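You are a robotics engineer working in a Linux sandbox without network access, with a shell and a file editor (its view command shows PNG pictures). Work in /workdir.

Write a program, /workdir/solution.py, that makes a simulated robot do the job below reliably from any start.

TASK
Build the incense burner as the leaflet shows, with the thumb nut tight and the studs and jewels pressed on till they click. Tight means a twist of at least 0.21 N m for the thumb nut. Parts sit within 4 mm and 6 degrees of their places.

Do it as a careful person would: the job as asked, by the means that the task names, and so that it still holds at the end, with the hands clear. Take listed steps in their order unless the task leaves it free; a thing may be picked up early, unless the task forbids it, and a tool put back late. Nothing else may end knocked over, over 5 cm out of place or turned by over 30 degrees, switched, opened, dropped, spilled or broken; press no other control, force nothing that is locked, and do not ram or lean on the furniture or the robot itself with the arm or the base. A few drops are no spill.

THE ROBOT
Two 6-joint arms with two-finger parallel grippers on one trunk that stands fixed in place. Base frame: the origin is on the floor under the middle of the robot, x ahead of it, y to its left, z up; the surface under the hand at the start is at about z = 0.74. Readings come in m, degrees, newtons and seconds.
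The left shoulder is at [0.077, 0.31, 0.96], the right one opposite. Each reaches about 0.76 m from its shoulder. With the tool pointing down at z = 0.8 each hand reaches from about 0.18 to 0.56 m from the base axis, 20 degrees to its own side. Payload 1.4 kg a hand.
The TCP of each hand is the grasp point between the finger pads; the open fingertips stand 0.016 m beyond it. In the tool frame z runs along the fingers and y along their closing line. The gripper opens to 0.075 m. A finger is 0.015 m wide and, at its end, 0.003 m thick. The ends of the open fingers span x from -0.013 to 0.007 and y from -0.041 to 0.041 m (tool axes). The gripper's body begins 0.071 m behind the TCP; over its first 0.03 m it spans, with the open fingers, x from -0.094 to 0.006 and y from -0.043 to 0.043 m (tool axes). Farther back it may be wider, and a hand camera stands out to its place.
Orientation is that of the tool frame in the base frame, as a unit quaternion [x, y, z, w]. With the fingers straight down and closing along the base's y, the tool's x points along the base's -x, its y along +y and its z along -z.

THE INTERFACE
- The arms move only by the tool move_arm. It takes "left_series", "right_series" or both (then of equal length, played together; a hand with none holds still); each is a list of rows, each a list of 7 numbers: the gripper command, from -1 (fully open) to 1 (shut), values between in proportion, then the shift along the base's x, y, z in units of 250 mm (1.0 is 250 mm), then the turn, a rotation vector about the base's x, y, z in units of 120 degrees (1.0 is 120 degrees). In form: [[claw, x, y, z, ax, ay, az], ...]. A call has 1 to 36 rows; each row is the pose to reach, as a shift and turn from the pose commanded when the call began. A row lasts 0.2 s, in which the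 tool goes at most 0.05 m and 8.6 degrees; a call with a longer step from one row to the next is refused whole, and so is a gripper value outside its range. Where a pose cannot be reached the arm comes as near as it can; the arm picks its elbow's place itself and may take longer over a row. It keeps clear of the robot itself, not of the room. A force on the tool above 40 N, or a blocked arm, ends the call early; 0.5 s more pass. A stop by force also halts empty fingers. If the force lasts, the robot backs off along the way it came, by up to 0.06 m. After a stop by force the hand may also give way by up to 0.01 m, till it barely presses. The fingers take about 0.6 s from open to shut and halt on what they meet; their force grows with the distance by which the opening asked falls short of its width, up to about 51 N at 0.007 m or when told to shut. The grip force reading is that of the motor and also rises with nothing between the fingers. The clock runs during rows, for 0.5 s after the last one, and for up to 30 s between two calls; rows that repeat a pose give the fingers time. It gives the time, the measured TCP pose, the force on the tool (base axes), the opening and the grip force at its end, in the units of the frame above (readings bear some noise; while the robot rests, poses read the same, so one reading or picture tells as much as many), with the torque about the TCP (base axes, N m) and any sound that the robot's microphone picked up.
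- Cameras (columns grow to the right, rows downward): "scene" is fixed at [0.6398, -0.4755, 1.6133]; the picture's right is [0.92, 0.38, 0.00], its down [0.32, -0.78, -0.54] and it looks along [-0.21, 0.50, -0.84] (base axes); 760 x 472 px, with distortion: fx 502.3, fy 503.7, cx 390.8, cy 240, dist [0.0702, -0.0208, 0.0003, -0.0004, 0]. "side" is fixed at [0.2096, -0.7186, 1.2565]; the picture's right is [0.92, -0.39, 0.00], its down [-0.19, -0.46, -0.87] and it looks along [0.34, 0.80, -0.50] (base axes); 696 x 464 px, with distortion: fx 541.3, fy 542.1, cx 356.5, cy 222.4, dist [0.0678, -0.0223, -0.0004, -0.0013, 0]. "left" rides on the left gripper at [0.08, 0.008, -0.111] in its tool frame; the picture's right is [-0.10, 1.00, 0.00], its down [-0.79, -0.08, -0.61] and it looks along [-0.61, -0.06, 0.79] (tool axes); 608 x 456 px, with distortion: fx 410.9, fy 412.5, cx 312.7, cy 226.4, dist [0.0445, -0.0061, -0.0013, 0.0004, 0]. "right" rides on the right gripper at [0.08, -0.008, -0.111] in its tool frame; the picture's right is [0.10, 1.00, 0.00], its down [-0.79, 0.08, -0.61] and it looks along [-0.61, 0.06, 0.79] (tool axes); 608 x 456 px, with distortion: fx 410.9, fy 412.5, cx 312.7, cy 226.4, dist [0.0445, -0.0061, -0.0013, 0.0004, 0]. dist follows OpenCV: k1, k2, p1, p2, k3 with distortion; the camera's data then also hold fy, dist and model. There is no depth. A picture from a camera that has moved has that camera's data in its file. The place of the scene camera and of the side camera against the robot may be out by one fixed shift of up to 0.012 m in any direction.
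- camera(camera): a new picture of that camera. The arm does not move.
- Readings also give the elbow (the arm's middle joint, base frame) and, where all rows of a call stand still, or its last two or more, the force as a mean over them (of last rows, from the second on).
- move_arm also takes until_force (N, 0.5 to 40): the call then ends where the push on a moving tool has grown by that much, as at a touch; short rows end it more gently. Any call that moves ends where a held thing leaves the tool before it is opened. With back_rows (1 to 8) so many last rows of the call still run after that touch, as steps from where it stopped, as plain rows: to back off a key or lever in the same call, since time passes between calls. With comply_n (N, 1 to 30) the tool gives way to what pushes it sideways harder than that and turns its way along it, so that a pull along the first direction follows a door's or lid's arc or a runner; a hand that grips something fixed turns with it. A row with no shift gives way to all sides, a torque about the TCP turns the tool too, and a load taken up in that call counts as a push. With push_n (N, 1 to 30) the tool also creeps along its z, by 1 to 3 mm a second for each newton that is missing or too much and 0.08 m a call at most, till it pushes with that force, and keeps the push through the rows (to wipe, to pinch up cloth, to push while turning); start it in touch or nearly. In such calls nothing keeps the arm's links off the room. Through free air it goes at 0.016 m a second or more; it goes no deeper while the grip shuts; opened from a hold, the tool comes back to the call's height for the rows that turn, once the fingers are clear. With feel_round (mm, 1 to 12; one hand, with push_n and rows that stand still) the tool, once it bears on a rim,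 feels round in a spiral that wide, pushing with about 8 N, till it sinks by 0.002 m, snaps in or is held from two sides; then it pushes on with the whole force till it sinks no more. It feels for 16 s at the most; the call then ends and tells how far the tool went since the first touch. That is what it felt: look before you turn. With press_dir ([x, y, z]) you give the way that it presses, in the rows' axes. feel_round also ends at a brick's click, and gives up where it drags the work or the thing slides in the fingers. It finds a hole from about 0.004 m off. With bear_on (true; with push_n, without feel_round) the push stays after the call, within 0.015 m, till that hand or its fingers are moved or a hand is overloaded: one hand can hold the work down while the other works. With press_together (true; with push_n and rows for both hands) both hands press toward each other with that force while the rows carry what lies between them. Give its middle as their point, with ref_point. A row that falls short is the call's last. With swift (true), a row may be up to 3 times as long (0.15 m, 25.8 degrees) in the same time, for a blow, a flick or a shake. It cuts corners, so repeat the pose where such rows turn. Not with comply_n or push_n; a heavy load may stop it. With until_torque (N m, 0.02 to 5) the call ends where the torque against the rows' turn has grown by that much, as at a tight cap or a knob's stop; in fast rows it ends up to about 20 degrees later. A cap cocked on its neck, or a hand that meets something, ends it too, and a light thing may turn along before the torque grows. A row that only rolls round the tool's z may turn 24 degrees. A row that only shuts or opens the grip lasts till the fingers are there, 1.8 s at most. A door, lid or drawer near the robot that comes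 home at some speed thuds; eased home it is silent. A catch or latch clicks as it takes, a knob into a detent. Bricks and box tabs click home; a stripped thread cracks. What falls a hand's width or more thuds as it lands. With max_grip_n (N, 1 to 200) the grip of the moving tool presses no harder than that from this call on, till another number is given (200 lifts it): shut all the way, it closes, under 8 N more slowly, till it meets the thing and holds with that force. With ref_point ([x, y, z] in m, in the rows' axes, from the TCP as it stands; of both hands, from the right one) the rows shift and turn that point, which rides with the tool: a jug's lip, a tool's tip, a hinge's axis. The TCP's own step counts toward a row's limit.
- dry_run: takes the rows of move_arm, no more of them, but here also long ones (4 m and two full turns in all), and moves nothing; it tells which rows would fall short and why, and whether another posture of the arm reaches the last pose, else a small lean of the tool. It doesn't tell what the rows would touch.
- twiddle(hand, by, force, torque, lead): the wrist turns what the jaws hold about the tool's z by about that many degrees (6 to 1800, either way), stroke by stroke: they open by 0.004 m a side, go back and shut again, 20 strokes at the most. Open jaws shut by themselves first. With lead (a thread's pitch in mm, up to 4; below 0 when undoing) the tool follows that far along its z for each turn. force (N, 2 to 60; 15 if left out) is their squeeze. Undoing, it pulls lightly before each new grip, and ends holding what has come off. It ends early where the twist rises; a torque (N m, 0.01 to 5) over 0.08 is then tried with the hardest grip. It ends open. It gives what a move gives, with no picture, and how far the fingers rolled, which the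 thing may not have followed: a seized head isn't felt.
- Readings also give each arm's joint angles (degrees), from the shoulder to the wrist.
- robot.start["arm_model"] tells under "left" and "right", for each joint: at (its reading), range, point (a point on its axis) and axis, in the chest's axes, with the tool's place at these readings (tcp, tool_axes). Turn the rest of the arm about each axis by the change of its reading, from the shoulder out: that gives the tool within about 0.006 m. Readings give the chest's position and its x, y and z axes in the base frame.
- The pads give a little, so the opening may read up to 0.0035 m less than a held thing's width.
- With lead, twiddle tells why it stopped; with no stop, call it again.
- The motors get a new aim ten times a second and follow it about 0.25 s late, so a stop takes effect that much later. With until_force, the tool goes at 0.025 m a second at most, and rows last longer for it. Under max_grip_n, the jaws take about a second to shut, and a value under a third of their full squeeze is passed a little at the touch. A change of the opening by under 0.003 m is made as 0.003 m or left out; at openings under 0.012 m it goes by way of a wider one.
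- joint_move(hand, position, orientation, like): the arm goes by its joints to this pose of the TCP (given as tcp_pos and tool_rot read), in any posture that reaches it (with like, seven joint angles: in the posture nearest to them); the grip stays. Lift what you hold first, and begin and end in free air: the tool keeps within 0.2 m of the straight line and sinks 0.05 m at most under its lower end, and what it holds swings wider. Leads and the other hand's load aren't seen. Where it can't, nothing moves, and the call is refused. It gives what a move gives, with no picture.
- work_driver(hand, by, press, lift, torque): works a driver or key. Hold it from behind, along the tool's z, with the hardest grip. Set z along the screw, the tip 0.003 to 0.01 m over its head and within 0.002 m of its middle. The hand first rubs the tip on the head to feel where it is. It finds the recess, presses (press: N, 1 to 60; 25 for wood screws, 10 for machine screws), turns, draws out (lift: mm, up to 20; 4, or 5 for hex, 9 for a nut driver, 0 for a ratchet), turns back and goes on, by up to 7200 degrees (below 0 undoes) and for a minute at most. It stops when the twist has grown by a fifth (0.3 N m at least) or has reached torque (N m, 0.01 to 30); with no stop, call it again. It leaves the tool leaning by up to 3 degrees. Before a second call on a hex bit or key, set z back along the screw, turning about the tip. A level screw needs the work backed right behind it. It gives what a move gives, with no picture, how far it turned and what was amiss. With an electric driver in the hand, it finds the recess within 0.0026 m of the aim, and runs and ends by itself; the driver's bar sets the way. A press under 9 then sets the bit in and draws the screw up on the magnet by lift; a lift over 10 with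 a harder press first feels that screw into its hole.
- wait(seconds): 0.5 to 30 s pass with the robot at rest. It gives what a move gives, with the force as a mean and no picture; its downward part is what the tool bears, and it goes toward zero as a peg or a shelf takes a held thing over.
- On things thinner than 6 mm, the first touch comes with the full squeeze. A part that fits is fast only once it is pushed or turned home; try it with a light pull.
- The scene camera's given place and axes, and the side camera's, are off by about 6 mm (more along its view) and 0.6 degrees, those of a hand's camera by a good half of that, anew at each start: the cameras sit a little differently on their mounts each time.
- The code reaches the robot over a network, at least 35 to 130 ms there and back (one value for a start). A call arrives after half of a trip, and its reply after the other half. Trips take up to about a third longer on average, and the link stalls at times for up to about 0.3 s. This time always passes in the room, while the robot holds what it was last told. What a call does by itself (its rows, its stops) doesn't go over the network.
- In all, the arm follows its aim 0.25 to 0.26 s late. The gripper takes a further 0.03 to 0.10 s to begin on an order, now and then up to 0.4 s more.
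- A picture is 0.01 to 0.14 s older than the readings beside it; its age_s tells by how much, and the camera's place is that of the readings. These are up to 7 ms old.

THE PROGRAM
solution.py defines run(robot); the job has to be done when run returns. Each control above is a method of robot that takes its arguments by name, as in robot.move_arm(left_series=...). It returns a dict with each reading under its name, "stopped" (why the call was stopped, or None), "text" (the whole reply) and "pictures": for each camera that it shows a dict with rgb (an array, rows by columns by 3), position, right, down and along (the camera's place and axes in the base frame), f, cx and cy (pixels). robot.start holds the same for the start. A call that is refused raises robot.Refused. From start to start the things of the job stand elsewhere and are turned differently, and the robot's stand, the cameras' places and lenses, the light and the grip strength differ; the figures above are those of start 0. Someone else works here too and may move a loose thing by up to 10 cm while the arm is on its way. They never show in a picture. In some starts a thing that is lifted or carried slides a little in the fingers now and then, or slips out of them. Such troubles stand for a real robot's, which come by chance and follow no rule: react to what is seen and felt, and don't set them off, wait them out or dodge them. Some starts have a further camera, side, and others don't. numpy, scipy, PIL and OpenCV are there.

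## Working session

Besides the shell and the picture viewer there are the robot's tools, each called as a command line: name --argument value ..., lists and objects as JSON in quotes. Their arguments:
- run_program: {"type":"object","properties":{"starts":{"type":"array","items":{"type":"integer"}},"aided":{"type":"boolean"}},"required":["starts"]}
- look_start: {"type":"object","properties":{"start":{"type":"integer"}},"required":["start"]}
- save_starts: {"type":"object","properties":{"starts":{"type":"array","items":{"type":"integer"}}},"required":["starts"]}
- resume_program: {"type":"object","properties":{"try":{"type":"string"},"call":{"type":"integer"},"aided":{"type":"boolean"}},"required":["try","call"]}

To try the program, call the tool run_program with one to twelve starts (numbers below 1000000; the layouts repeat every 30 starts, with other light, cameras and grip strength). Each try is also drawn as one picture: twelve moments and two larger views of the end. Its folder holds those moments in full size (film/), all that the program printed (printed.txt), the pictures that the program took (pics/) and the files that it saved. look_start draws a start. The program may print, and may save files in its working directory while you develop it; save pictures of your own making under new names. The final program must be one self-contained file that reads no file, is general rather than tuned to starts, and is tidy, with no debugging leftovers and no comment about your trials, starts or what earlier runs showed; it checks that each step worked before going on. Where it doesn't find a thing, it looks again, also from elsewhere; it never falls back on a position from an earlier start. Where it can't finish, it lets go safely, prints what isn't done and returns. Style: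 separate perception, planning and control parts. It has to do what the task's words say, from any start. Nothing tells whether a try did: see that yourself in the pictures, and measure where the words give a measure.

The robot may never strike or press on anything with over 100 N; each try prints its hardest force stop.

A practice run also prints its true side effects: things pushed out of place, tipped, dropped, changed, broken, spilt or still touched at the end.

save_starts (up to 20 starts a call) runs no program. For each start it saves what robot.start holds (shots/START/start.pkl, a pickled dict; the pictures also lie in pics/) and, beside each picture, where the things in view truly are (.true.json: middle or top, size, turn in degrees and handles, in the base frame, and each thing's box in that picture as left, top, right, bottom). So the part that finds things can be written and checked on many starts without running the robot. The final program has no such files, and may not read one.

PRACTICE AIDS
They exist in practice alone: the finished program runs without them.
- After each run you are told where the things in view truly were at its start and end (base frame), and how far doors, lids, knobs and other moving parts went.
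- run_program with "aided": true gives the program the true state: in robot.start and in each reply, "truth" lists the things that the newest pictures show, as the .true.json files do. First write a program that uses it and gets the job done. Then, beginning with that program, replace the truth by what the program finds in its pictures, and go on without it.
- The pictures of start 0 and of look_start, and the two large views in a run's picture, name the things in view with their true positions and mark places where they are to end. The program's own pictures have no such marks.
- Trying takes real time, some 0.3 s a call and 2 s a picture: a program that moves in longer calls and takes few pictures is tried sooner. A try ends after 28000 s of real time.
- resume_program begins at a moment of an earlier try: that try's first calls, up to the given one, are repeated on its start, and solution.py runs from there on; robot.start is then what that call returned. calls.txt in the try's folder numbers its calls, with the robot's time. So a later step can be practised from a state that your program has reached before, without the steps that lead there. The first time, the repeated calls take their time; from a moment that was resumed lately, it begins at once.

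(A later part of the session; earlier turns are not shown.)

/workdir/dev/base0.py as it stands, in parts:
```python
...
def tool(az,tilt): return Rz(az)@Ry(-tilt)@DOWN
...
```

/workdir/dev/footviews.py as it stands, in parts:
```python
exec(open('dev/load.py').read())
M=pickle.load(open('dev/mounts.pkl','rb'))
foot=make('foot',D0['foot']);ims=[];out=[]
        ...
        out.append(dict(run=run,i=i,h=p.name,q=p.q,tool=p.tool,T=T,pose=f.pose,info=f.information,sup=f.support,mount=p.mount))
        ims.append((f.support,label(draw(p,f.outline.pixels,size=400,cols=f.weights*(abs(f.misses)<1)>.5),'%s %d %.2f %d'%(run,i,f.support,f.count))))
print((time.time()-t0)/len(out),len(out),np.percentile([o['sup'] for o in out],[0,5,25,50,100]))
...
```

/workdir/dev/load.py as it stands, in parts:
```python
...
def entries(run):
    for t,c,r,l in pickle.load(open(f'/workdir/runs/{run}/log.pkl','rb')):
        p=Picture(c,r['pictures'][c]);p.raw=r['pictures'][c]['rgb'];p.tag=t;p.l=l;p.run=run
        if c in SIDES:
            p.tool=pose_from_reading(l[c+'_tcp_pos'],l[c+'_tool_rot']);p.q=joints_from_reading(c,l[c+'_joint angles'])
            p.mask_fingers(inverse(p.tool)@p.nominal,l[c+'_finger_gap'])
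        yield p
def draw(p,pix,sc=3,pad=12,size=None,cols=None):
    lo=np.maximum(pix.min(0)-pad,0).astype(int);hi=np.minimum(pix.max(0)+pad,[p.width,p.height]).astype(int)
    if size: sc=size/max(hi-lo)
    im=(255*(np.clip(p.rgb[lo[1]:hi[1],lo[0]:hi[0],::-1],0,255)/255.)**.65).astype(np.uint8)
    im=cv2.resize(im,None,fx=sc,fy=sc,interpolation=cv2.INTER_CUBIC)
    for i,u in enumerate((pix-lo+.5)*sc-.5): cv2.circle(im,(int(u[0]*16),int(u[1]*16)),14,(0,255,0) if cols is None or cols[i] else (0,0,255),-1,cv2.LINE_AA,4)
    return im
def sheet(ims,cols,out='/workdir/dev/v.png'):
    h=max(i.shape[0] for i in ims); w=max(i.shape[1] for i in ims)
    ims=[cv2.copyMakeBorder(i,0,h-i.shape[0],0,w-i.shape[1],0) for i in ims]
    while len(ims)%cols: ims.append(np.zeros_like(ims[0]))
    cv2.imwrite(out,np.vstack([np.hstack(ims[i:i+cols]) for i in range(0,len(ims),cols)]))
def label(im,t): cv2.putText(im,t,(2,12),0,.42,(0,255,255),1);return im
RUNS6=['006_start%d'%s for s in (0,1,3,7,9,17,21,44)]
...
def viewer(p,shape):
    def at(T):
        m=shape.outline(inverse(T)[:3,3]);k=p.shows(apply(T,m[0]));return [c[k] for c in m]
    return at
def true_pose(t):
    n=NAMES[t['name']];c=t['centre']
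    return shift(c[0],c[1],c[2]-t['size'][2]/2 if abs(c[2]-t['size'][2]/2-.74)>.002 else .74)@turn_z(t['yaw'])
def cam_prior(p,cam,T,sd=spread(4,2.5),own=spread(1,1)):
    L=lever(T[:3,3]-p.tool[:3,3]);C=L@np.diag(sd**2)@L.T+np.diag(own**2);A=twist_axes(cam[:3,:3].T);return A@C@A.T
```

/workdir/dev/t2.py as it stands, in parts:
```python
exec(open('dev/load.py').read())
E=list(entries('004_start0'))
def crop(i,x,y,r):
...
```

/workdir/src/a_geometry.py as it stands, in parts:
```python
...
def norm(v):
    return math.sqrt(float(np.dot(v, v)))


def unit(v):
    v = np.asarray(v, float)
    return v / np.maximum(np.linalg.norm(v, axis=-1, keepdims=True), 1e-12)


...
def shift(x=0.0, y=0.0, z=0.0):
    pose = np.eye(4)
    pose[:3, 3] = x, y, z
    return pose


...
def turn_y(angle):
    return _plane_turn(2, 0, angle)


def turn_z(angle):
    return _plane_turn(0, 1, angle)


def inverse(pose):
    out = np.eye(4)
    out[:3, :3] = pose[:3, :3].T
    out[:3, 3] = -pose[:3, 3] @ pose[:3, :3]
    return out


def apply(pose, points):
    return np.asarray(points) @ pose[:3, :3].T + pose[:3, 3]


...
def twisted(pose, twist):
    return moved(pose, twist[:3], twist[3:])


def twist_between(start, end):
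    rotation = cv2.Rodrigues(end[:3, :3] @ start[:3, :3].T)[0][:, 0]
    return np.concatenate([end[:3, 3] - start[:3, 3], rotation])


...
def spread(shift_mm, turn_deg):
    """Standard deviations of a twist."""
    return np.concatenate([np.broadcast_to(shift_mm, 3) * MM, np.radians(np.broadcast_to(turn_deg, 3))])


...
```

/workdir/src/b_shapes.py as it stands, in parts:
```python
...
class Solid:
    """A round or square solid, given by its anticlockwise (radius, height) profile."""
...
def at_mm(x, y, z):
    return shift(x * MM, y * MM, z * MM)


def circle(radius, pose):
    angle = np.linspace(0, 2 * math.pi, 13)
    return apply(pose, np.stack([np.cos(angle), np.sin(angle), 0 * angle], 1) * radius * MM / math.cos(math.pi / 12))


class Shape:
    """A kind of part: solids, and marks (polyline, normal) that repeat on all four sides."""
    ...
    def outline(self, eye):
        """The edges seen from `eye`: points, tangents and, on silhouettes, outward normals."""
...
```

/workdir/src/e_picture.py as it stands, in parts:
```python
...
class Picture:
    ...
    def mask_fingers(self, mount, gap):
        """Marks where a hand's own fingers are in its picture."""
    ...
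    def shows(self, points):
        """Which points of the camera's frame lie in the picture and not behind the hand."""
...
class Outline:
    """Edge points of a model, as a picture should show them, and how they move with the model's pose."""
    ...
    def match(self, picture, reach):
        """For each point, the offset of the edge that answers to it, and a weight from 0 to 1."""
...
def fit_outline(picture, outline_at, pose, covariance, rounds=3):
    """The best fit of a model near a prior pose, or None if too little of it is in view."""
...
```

View /workdir/dev/v.png

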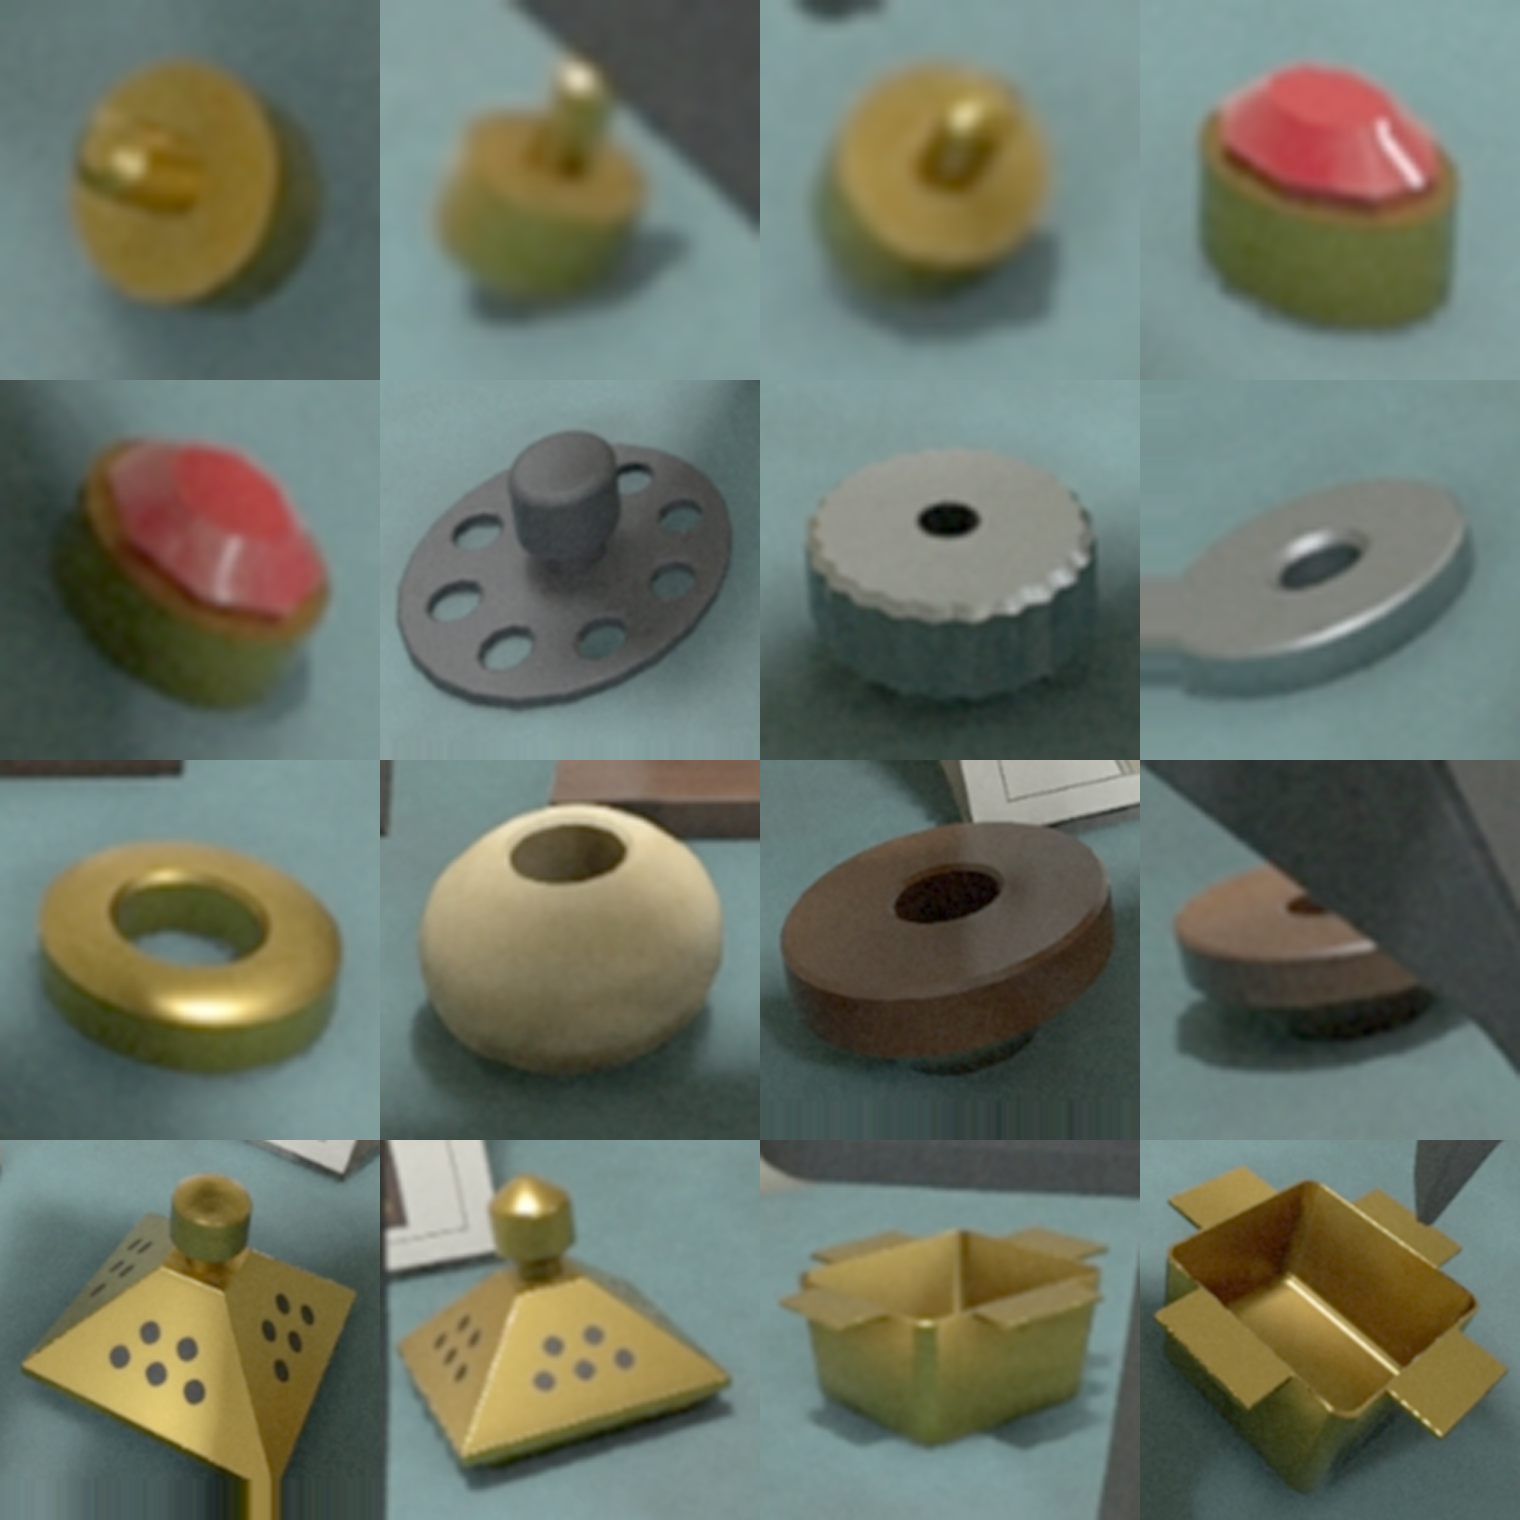

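```bash
cd /workdir && cat > dev/dims.py <<'E'
# parametric shapes for measuring
D0=dict(
foot=dict(lz=7.2,tp=69.6,tz=20,pb=47.3,pt=16,ptz=44,h=58,hr=3,pr=33.7,pl=5.5,prad=2,rw=5.3,sq=143.5,tr=2.8),
stud=dict(pr=2.0,pl=10,cz=7.5,tip=.7,ch=1),
jewel=dict(bz=7.5,g0=6.8,g1=3.2,gz=8.5),
band=dict(ri=8.7,r0=14,z0=2),
bead=dict(ri=8.7,r0=10.5,r1=20,z1=6,z2=13),
neck=dict(ri=8.7,r0=15,z1=6,r1=26,z0=13),
capital=dict(z0=10,b=22,b1=22,h=5.7,u=41),
washer=dict(ri=3.7),
nut=dict(ri=3,r=14.1,z0=5,hub=7),
body=dict(b=31,w=6,m=88,n0=22,n1=34,wz=45,wr=11,wb=6),
liner=dict(b=27,t=29,w=1.2,tw=17,tt=1.0),
grate=dict(z0=2,s=4,z1=8,k=6,z2=11,hr=3,hc=14.5),
lid=dict(s=26,z0=5,z1=6.5,p=7,z2=32,st=4.5,k=8,z3=39,z4=48,k1=1.5),
strip=dict(w=15,l=80,h=12),
)
def make(n,d):
    g=type('G',(),d)
    if n=='foot':
        sl=math.degrees(math.atan2(g.ptz-g.tz,g.pb-g.pt));pz=g.tz+(g.pb-g.pr)*math.tan(math.radians(sl))
        return Shape(n,[Solid('square',WOOD,[(0,0),(72,0),(72,g.lz),(g.tp,g.lz),(g.tp,g.tz),(g.pb,g.tz),(g.pt,g.ptz),(0,g.ptz)]),rod('square',GREY,g.rw,g.ptz,g.sq),rod('round',GREY,g.tr,g.sq,164),rod('round',BRASS,g.prad,0,g.pl,pose=at_mm(g.pr,0,pz)@turn_y(sl),fourfold=True)],[(circle(g.hr,at_mm(g.h,g.h,g.tz)),UP)],90)
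    if n=='stud': return Shape(n,[Solid('round',BRASS,[(0,-10),(g.pr-g.ch,-10),(g.pr,-9),(g.pr,g.pl-10),(7,g.pl-10),(7,g.cz),(g.tip,12),(0,12)])])
    if n=='jewel': return Shape(n,[rod('round',BRASS,7.9,0,g.bz),Solid('round',RED,[(0,g.bz),(g.g0,g.bz),(g.g0,g.gz),(g.g1,12),(0,12)])])
    if n=='band': return Shape(n,[Solid('round',BRASS,[(g.ri,0),(g.r0,0),(18.8,g.z0),(18.8,10-g.z0),(g.r0,10),(g.ri,10)])])
    if n=='bead': return Shape(n,[Solid('round',CREAM,[(g.ri,0),(g.r0,0),(g.r1,g.z1),(23.8,g.z2),(23.8,32-g.z2),(g.r1,32-g.z1),(g.r0,32),(g.ri,32)])])
    if n=='neck': return Shape(n,[Solid('round',WOOD,[(g.ri,0),(g.r0,0),(g.r0,g.z1),(g.r1,g.z0-.5),(27.7,g.z0),(27.7,24),(g.ri,24)])])
    if n=='capital': return Shape(n,[Solid('square',WOOD,[(g.h,0),(g.u,0),(42,g.z0),(g.b,g.z0),(g.b1,26),(g.h,26)])],period=90)
    if n=='washer': return Shape(n,[rod('round',GREY,12.9,0,6,g.ri)])
    if n=='nut': return Shape(n,[Solid('round',GREY,[(g.ri,0),(g.hub,0),(g.hub,g.z0),(g.r,g.z0),(g.r,15),(g.ri,15)])])
    if n=='body':
        o=lambda z:g.b+(43.5-g.b)*z/100
        rim=lambda w:np.array([(o(100)-w,-o(100)+w,100),(o(100)-w,-g.n1,100),(o(g.m)-w,-g.n0,g.m),(o(g.m)-w,g.n0,g.m),(o(100)-w,g.n1,100),(o(100)-w,o(100)-w,100)])*MM
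        sl=math.degrees(math.atan2(43.5-g.b,100));W=at_mm(o(g.wz),0,g.wz)@turn_y(90+sl)
        return Shape(n,[Solid('square',CREAM,[(g.b-g.wb,0),(g.b,0),(o(g.m),g.m),(o(g.m)-g.w,g.m)]),rod('square',CREAM,3,g.m,99,pose=at_mm(39.5,36,0),stretch=3.5,fourfold=True,outlined=False)],[(rim(0),UP),(rim(g.w),UP),(circle(g.wr,W),W[:3,2])],90,(g.m-1)*MM)
    if n=='liner': return Shape(n,[Solid('square',BRASS,[(0,0),(g.b,0),(g.t,36),(g.t-g.w,36),(g.b-g.w,2),(0,2)]),rod('square',BRASS,(44-g.t)/2,36-g.tt,36,pose=at_mm((44+g.t)/2,0,0),stretch=g.tw-(44-g.t)/2,fourfold=True)],period=90)
    if n=='grate': return Shape(n,[Solid('round',GREY,[(0,0),(21,0),(21,g.z0),(g.s,g.z0),(g.s,g.z1),(g.k,g.z2),(g.k,20.5),(0,21)])])
    if n=='lid': return Shape(n,[Solid('square',BRASS,[(0,0),(g.s,0),(g.s,g.z0),(30.5,g.z0),(30.5,g.z1),(g.p,g.z2),(0,g.z2)]),Solid('round',BRASS,[(0,g.z2),(g.st,g.z2),(g.st,g.z3-2.5),(g.k,g.z3),(g.k,g.z4),(g.k1,53),(0,53)])],period=90)
    if n=='strip': return Shape(n,[rod('square',CREAM,g.w,0,g.h,stretch=g.l-g.w)],period=180)
NAMES={'burner foot':'foot','brass band':'band','turned bead':'bead','flared neck':'neck','square capital':'capital','thick washer':'washer','burner body':'body','brass liner':'liner','iron grate':'grate','pierced lid':'lid','thumb nut':'nut','brass corner stud':'stud','red jewel':'jewel'}
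E
cat > dev/campose.py <<'E'
# true camera poses of logged hand pictures, by fitting the whole known scene
exec(open('dev/load.py').read())
import json
M=pickle.load(open('dev/mounts.pkl','rb'))
S={n:make(n,D0[n]) for n in D0}
out={};ims=[]
for run in ['004_start0']+RUNS6:
    st=int(run.split('start')[1])%30
    th={}
    for f in glob.glob(f'shots/{st}/pics/*.true.json'):
        for t in json.load(open(f))['things']: th[t['name'],tuple(t['centre'])]=t
    objs=[(S[NAMES[t['name']]],true_pose(t)) for t in th.values() if NAMES[t['name']]!='stud']
    for i,p in enumerate(entries(run)):
        if p.tag.startswith('leaf'): continue
        if p.name in SIDES:
            p.mask_fingers(M[run.replace('004','006'),p.name],p.finger_gap);cam=p.tool@p.mount
        else: cam=p.nominal;p.tool=cam
        def at(T):
            P=[]
            for s,o in objs:
                if p.shows(apply(T@o,s.cloud)).mean()<.3: continue
                m=viewer(p,s)(T@o);k=max(1,int(round(.007*norm((T@o)[:3,3])/s.spacing)));m=[c[::k] for c in m]
                P.append((apply(o,m[0]),m[1]@o[:3,:3].T,m[2]@o[:3,:3].T))
            return [np.concatenate(c) for c in zip(*P)] if P else [np.zeros((0,3))]*3
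        f=fit_outline(p,at,inverse(cam),cam_prior(p,cam,np.eye(4),spread(6,3) if p.name in SIDES else spread(8,.7),spread(.1,.01)),rounds=5)
        if f and f.count>100:
            out[run,i]=(inverse(f.pose),f.support,f.count)
            ims.append((f.support,label(draw(p,f.outline.pixels,size=500,cols=f.weights*(abs(f.misses)<1)>.5),'%s %d %.2f %d'%(run,i,f.support,f.count))))
    out[run]=list(th.values())
pickle.dump(out,open('dev/campose.pkl','wb'))
ims.sort(key=lambda a:a[0]);print(np.round([s for s,i in ims],2));sheet([i for s,i in ims[:6]],3)
E
time python3 dev/campose.py
```

```text
[0.33 0.39 0.4  0.42 0.43 0.46 0.47 0.5  0.5  0.5  0.51 0.51 0.51 0.52 0.52 0.53 0.53 0.53 0.53 0.53 0.53 0.53 0.53 0.53 0.54 0.55 0.55 0.55 0.55 0.56 0.56 0.56 0.56 0.56 0.56 0.56 0.56 0.56 0.56
 0.56 0.57 0.57 0.57 0.57 0.57 0.57 0.57 0.57 0.57 0.57 0.58 0.58 0.58 0.58 0.58 0.58 0.58 0.59 0.59 0.59 0.59 0.59 0.59 0.59 0.59 0.6  0.6  0.6  0.6  0.6  0.6  0.6  0.6  0.6  0.6  0.6  0.6  0.6
 0.6  0.6  0.61 0.61 0.61 0.61 0.61 0.61 0.61 0.62 0.62 0.62 0.62 0.62 0.62 0.62 0.62 0.62 0.62 0.62 0.62 0.62 0.63 0.63 0.63 0.63 0.63 0.63 0.63 0.63 0.63 0.64 0.64 0.64 0.64 0.64 0.64 0.64 0.64
 0.64 0.65 0.65 0.65 0.65 0.66 0.66 0.66 0.66 0.66 0.66 0.66 0.67 0.67 0.67 0.67 0.67 0.67 0.67 0.67 0.67 0.67 0.67 0.67 0.67 0.67 0.67 0.67 0.68 0.68 0.68 0.68 0.68 0.68 0.68 0.68 0.68 0.68 0.68
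 0.68 0.68 0.69 0.69 0.69 0.69 0.69 0.7  0.7  0.7  0.7  0.7  0.71 0.71 0.71 0.72 0.72 0.72 0.72 0.72 0.72 0.72 0.72 0.73 0.73 0.73 0.73 0.73 0.73 0.73 0.74 0.74 0.74 0.75 0.75 0.76 0.76 0.76 0.77
 0.77 0.78 0.79]
real	1m1.035s
user	0m58.683s
sys	0m0.933s
```

View /workdir/dev/v.png

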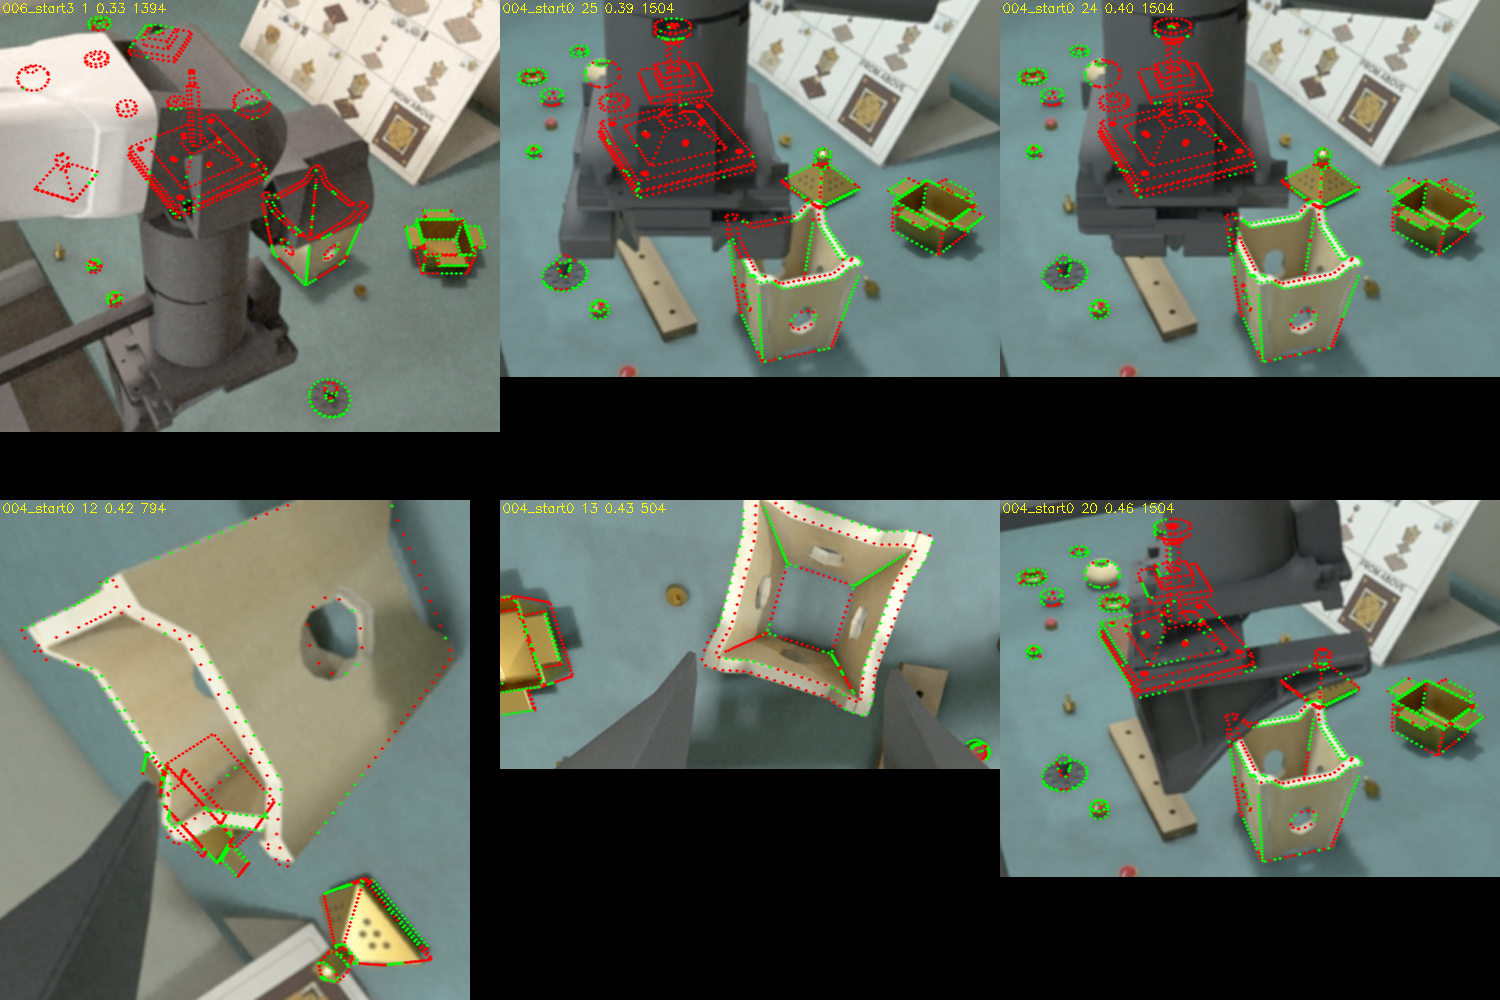

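```bash
cd /workdir && python3 - <<'E'
s=open('dev/dims.py').read()
s=s.replace("wz=45,wr=11,wb=6)","wz=45,wr=12,wb=6,t=43,top=99,mi=88,topi=99)")
s=s.replace("o=lambda z:g.b+(43.5-g.b)*z/100","o=lambda z:g.b+(g.t-g.b)*z/100")
s=s.replace("rim=lambda w:np.array([(o(100)-w,-o(100)+w,100),(o(100)-w,-g.n1,100),(o(g.m)-w,-g.n0,g.m),(o(g.m)-w,g.n0,g.m),(o(100)-w,g.n1,100),(o(100)-w,o(100)-w,100)])*MM","rim=lambda w,m,T:np.array([(o(T)-w,-o(T)+w,T),(o(T)-w,-g.n1,T),(o(m)-w,-g.n0,m),(o(m)-w,g.n0,m),(o(T)-w,g.n1,T),(o(T)-w,o(T)-w,T)])*MM")
s=s.replace("(rim(0),UP),(rim(g.w),UP)","(rim(0,g.m,g.top),UP),(rim(g.w,g.mi,g.topi),UP)").replace("(o(g.m)-g.w,g.m)]),rod('square',CREAM,3,g.m,99,pose=at_mm(39.5,36,0),stretch=3.5","(o(g.mi)-g.w,g.mi)]),rod('square',CREAM,2.5,g.m,g.top-2,pose=at_mm(g.t-4,g.t-6,0),stretch=2")
open('dev/dims.py','w').write(s)
E
cat > dev/fitdims.py <<'E'
exec(open('dev/load.py').read())
from scipy.spatial import cKDTree
M=pickle.load(open('dev/mounts.pkl','rb'));C=pickle.load(open('dev/campose.pkl','rb'))
PICS=[]
for run in ['004_start0']+RUNS6:
    for i,p in enumerate(entries(run)):
        if (run,i) in C and p.name in SIDES:
            p.mask_fingers(M[run.replace('004','006'),p.name],p.finger_gap);p.cam=C[run,i][0];p.i=i;PICS.append(p)
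def views(n,s):
    V=[]
    for p in PICS:
        for t in C[p.run]:
            if NAMES[t['name']]!=n: continue
            if n=='stud':
                if abs(t['tilt']-145)>3: continue
                T=inverse(p.cam)@shift(*t['centre'])
                if not p.shows(T[:3,3]+np.r_[np.eye(3),-np.eye(3)]*.012).all() or T[2,3]>.25: continue
                F=[fit_outline(p,viewer(p,s),T@turn_z(a)@turn_y(145)@at_mm(0,0,-1),np.diag(spread(1,6)**2)) for a in range(0,360,20)]
                T=max([f for f in F if f],key=lambda f:f.merit).pose
            else: T=inverse(p.cam)@true_pose(t)
            if p.shows(apply(T,s.cloud)).mean()>.8: V.append([p,T,T])
    V.sort(key=lambda v:v[1][2,3]);return V[:30]
ims=[]
for n in sys.argv[1:]:
    d=dict(D0[n]);K=list(d);s=make(n,d);V=views(n,s)
    for it,reach in enumerate([6,5,4,3,3,2,2,2]):
        s=make(n,d);alt=[make(n,{**d,k:d[k]+.3}) for k in K]
        N=np.eye(len(K))/2**2;b=N@[D0[n][k]-d[k] for k in K]*.2;sup=[]
        for v in V:
            p,T0,T=v;m=viewer(p,s)(T);o=Outline(p,T,*m);off,w=o.match(p,reach if s.size>.02 else min(reach,3))
            J=[]
            for a in alt:
                ma=a.outline(inverse(T)[:3,3]);dd,j=cKDTree(np.c_[ma[0],np.abs(ma[1])*.005]).query(np.c_[m[0],np.abs(m[1])*.005])
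                dv=ma[0][j]-m[0];tt=unit(m[1]+ma[1][j]*np.sign((m[1]*ma[1][j]).sum(1))[:,None]);dv-=tt*(dv*tt).sum(1)[:,None];dv[np.linalg.norm(dv,axis=1)>.0006]=0
                J.append(((dv@T[:3,:3].T)*o.jacobian[:,:3]).sum(1)/.3)
            J=np.array(J).T;A=o.jacobian;W=w/(1+(off/(reach/2.5))**2)/.7**2
            P=np.diag(np.r_[spread(1.5,1 if n!='stud' else 5),.25]**-2.);H=np.linalg.inv(A.T@(A*W[:,None])+P);g=A.T@(W*off)-P@np.r_[twist_between(T0,T),0]
            B=A.T@(J*W[:,None]);N+=J.T@(J*W[:,None])-B.T@H@B;b+=J.T@(W*off)-B.T@H@g
            v.append((H,g,B));sup.append(np.mean(w*np.exp(-.5*(off/.9)**2)))
            if it==7 and len(sup)<=2: ims.append(label(draw(p,o.pixels,size=370,cols=w*(abs(off)<1)>.5,pad=6)[::-1,::-1].copy(),n))
        x=np.clip(np.linalg.solve(N,b),-2,2)
        for k,u in zip(K,x): d[k]=max(.3,d[k]+u)
        for v in V: H,g,B=v.pop();v[2]=twisted(v[2],(H@(g-B@x))[:6])
    print(n+'=dict('+','.join('%s=%.1f'%(k,d[k]) for k in K)+'), #',len(V),'%.2f'%np.mean(sup),np.sqrt(np.diag(np.linalg.inv(N))))
sheet(ims,4,'dev/v_%s.png'%sys.argv[1])
E
(python3 dev/fitdims.py stud jewel band bead neck washer nut grate & python3 dev/fitdims.py capital body liner lid foot; wait)
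```

```text
stud=dict(pr=2.3,pl=9.8,cz=7.8,tip=0.3,ch=1.1), # 9 0.73 [0.02 0.08 0.11 0.32 0.07]
jewel=dict(bz=8.0,g0=7.5,g1=4.0,gz=8.4), # 30 0.71 [0.03 0.01 0.02 0.03]
band=dict(ri=9.0,r0=14.2,z0=1.3), # 30 0.75 [0.03 2.   0.02]
bead=dict(ri=8.7,r0=11.3,r1=17.5,z1=3.3,z2=11.9), # 30 0.82 [0.03 0.34 0.1  0.11 0.06]
neck=dict(ri=8.9,r0=12.9,z1=9.7,r1=25.9,z0=14.7), # 30 0.83 [0.03 0.07 0.2  0.72 0.04]
washer=dict(ri=3.4), # 30 0.77 [0.03]
nut=dict(ri=2.8,r=14.2,z0=7.1,hub=3.4), # 30 0.70 [0.04 0.03 0.06 0.18]
grate=dict(z0=0.5,s=1.2,z1=0.3,k=6.3,z2=9.2,hr=3.0,hc=14.5), # 30 0.79 [0.05 0.19 0.38 0.02 0.12 2.   2.  ]
capital=dict(z0=10.0,b=22.9,b1=23.6,h=6.5,u=41.4), # 30 0.82 [0.03 0.03 0.03 0.04 0.05]
body=dict(b=32.3,w=7.6,m=89.2,n0=22.0,n1=32.7,wz=49.8,wr=10.8,wb=6.2,t=43.4,top=99.1,mi=89.7,topi=99.7), # 30 0.75 [0.05 0.02 0.09 0.08 0.1  0.12 0.06 0.15 0.03 0.1  0.09 0.11]
liner=dict(b=25.4,t=28.9,w=0.3,tw=15.2,tt=0.9), # 25 0.64 [0.04 0.03 0.03 0.03 0.05]
lid=dict(s=25.6,z0=7.9,z1=8.2,p=7.9,z2=30.1,st=5.6,k=8.7,z3=36.4,z4=46.8,k1=0.3), # 30 0.74 [0.06 0.07 0.06 0.03 0.06 0.06 0.02 0.07 0.06 0.05]
foot=dict(lz=6.9,tp=70.0,tz=19.3,pb=47.6,pt=16.1,ptz=43.9,h=58.0,hr=2.6,pr=33.4,pl=5.7,prad=2.2,rw=5.9,sq=143.3,tr=2.9), # 30 0.73 [0.05 0.02 0.04 0.02 0.04 0.05 0.02 0.02 0.02 0.04 0.02 0.02 0.06 0.03]
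```

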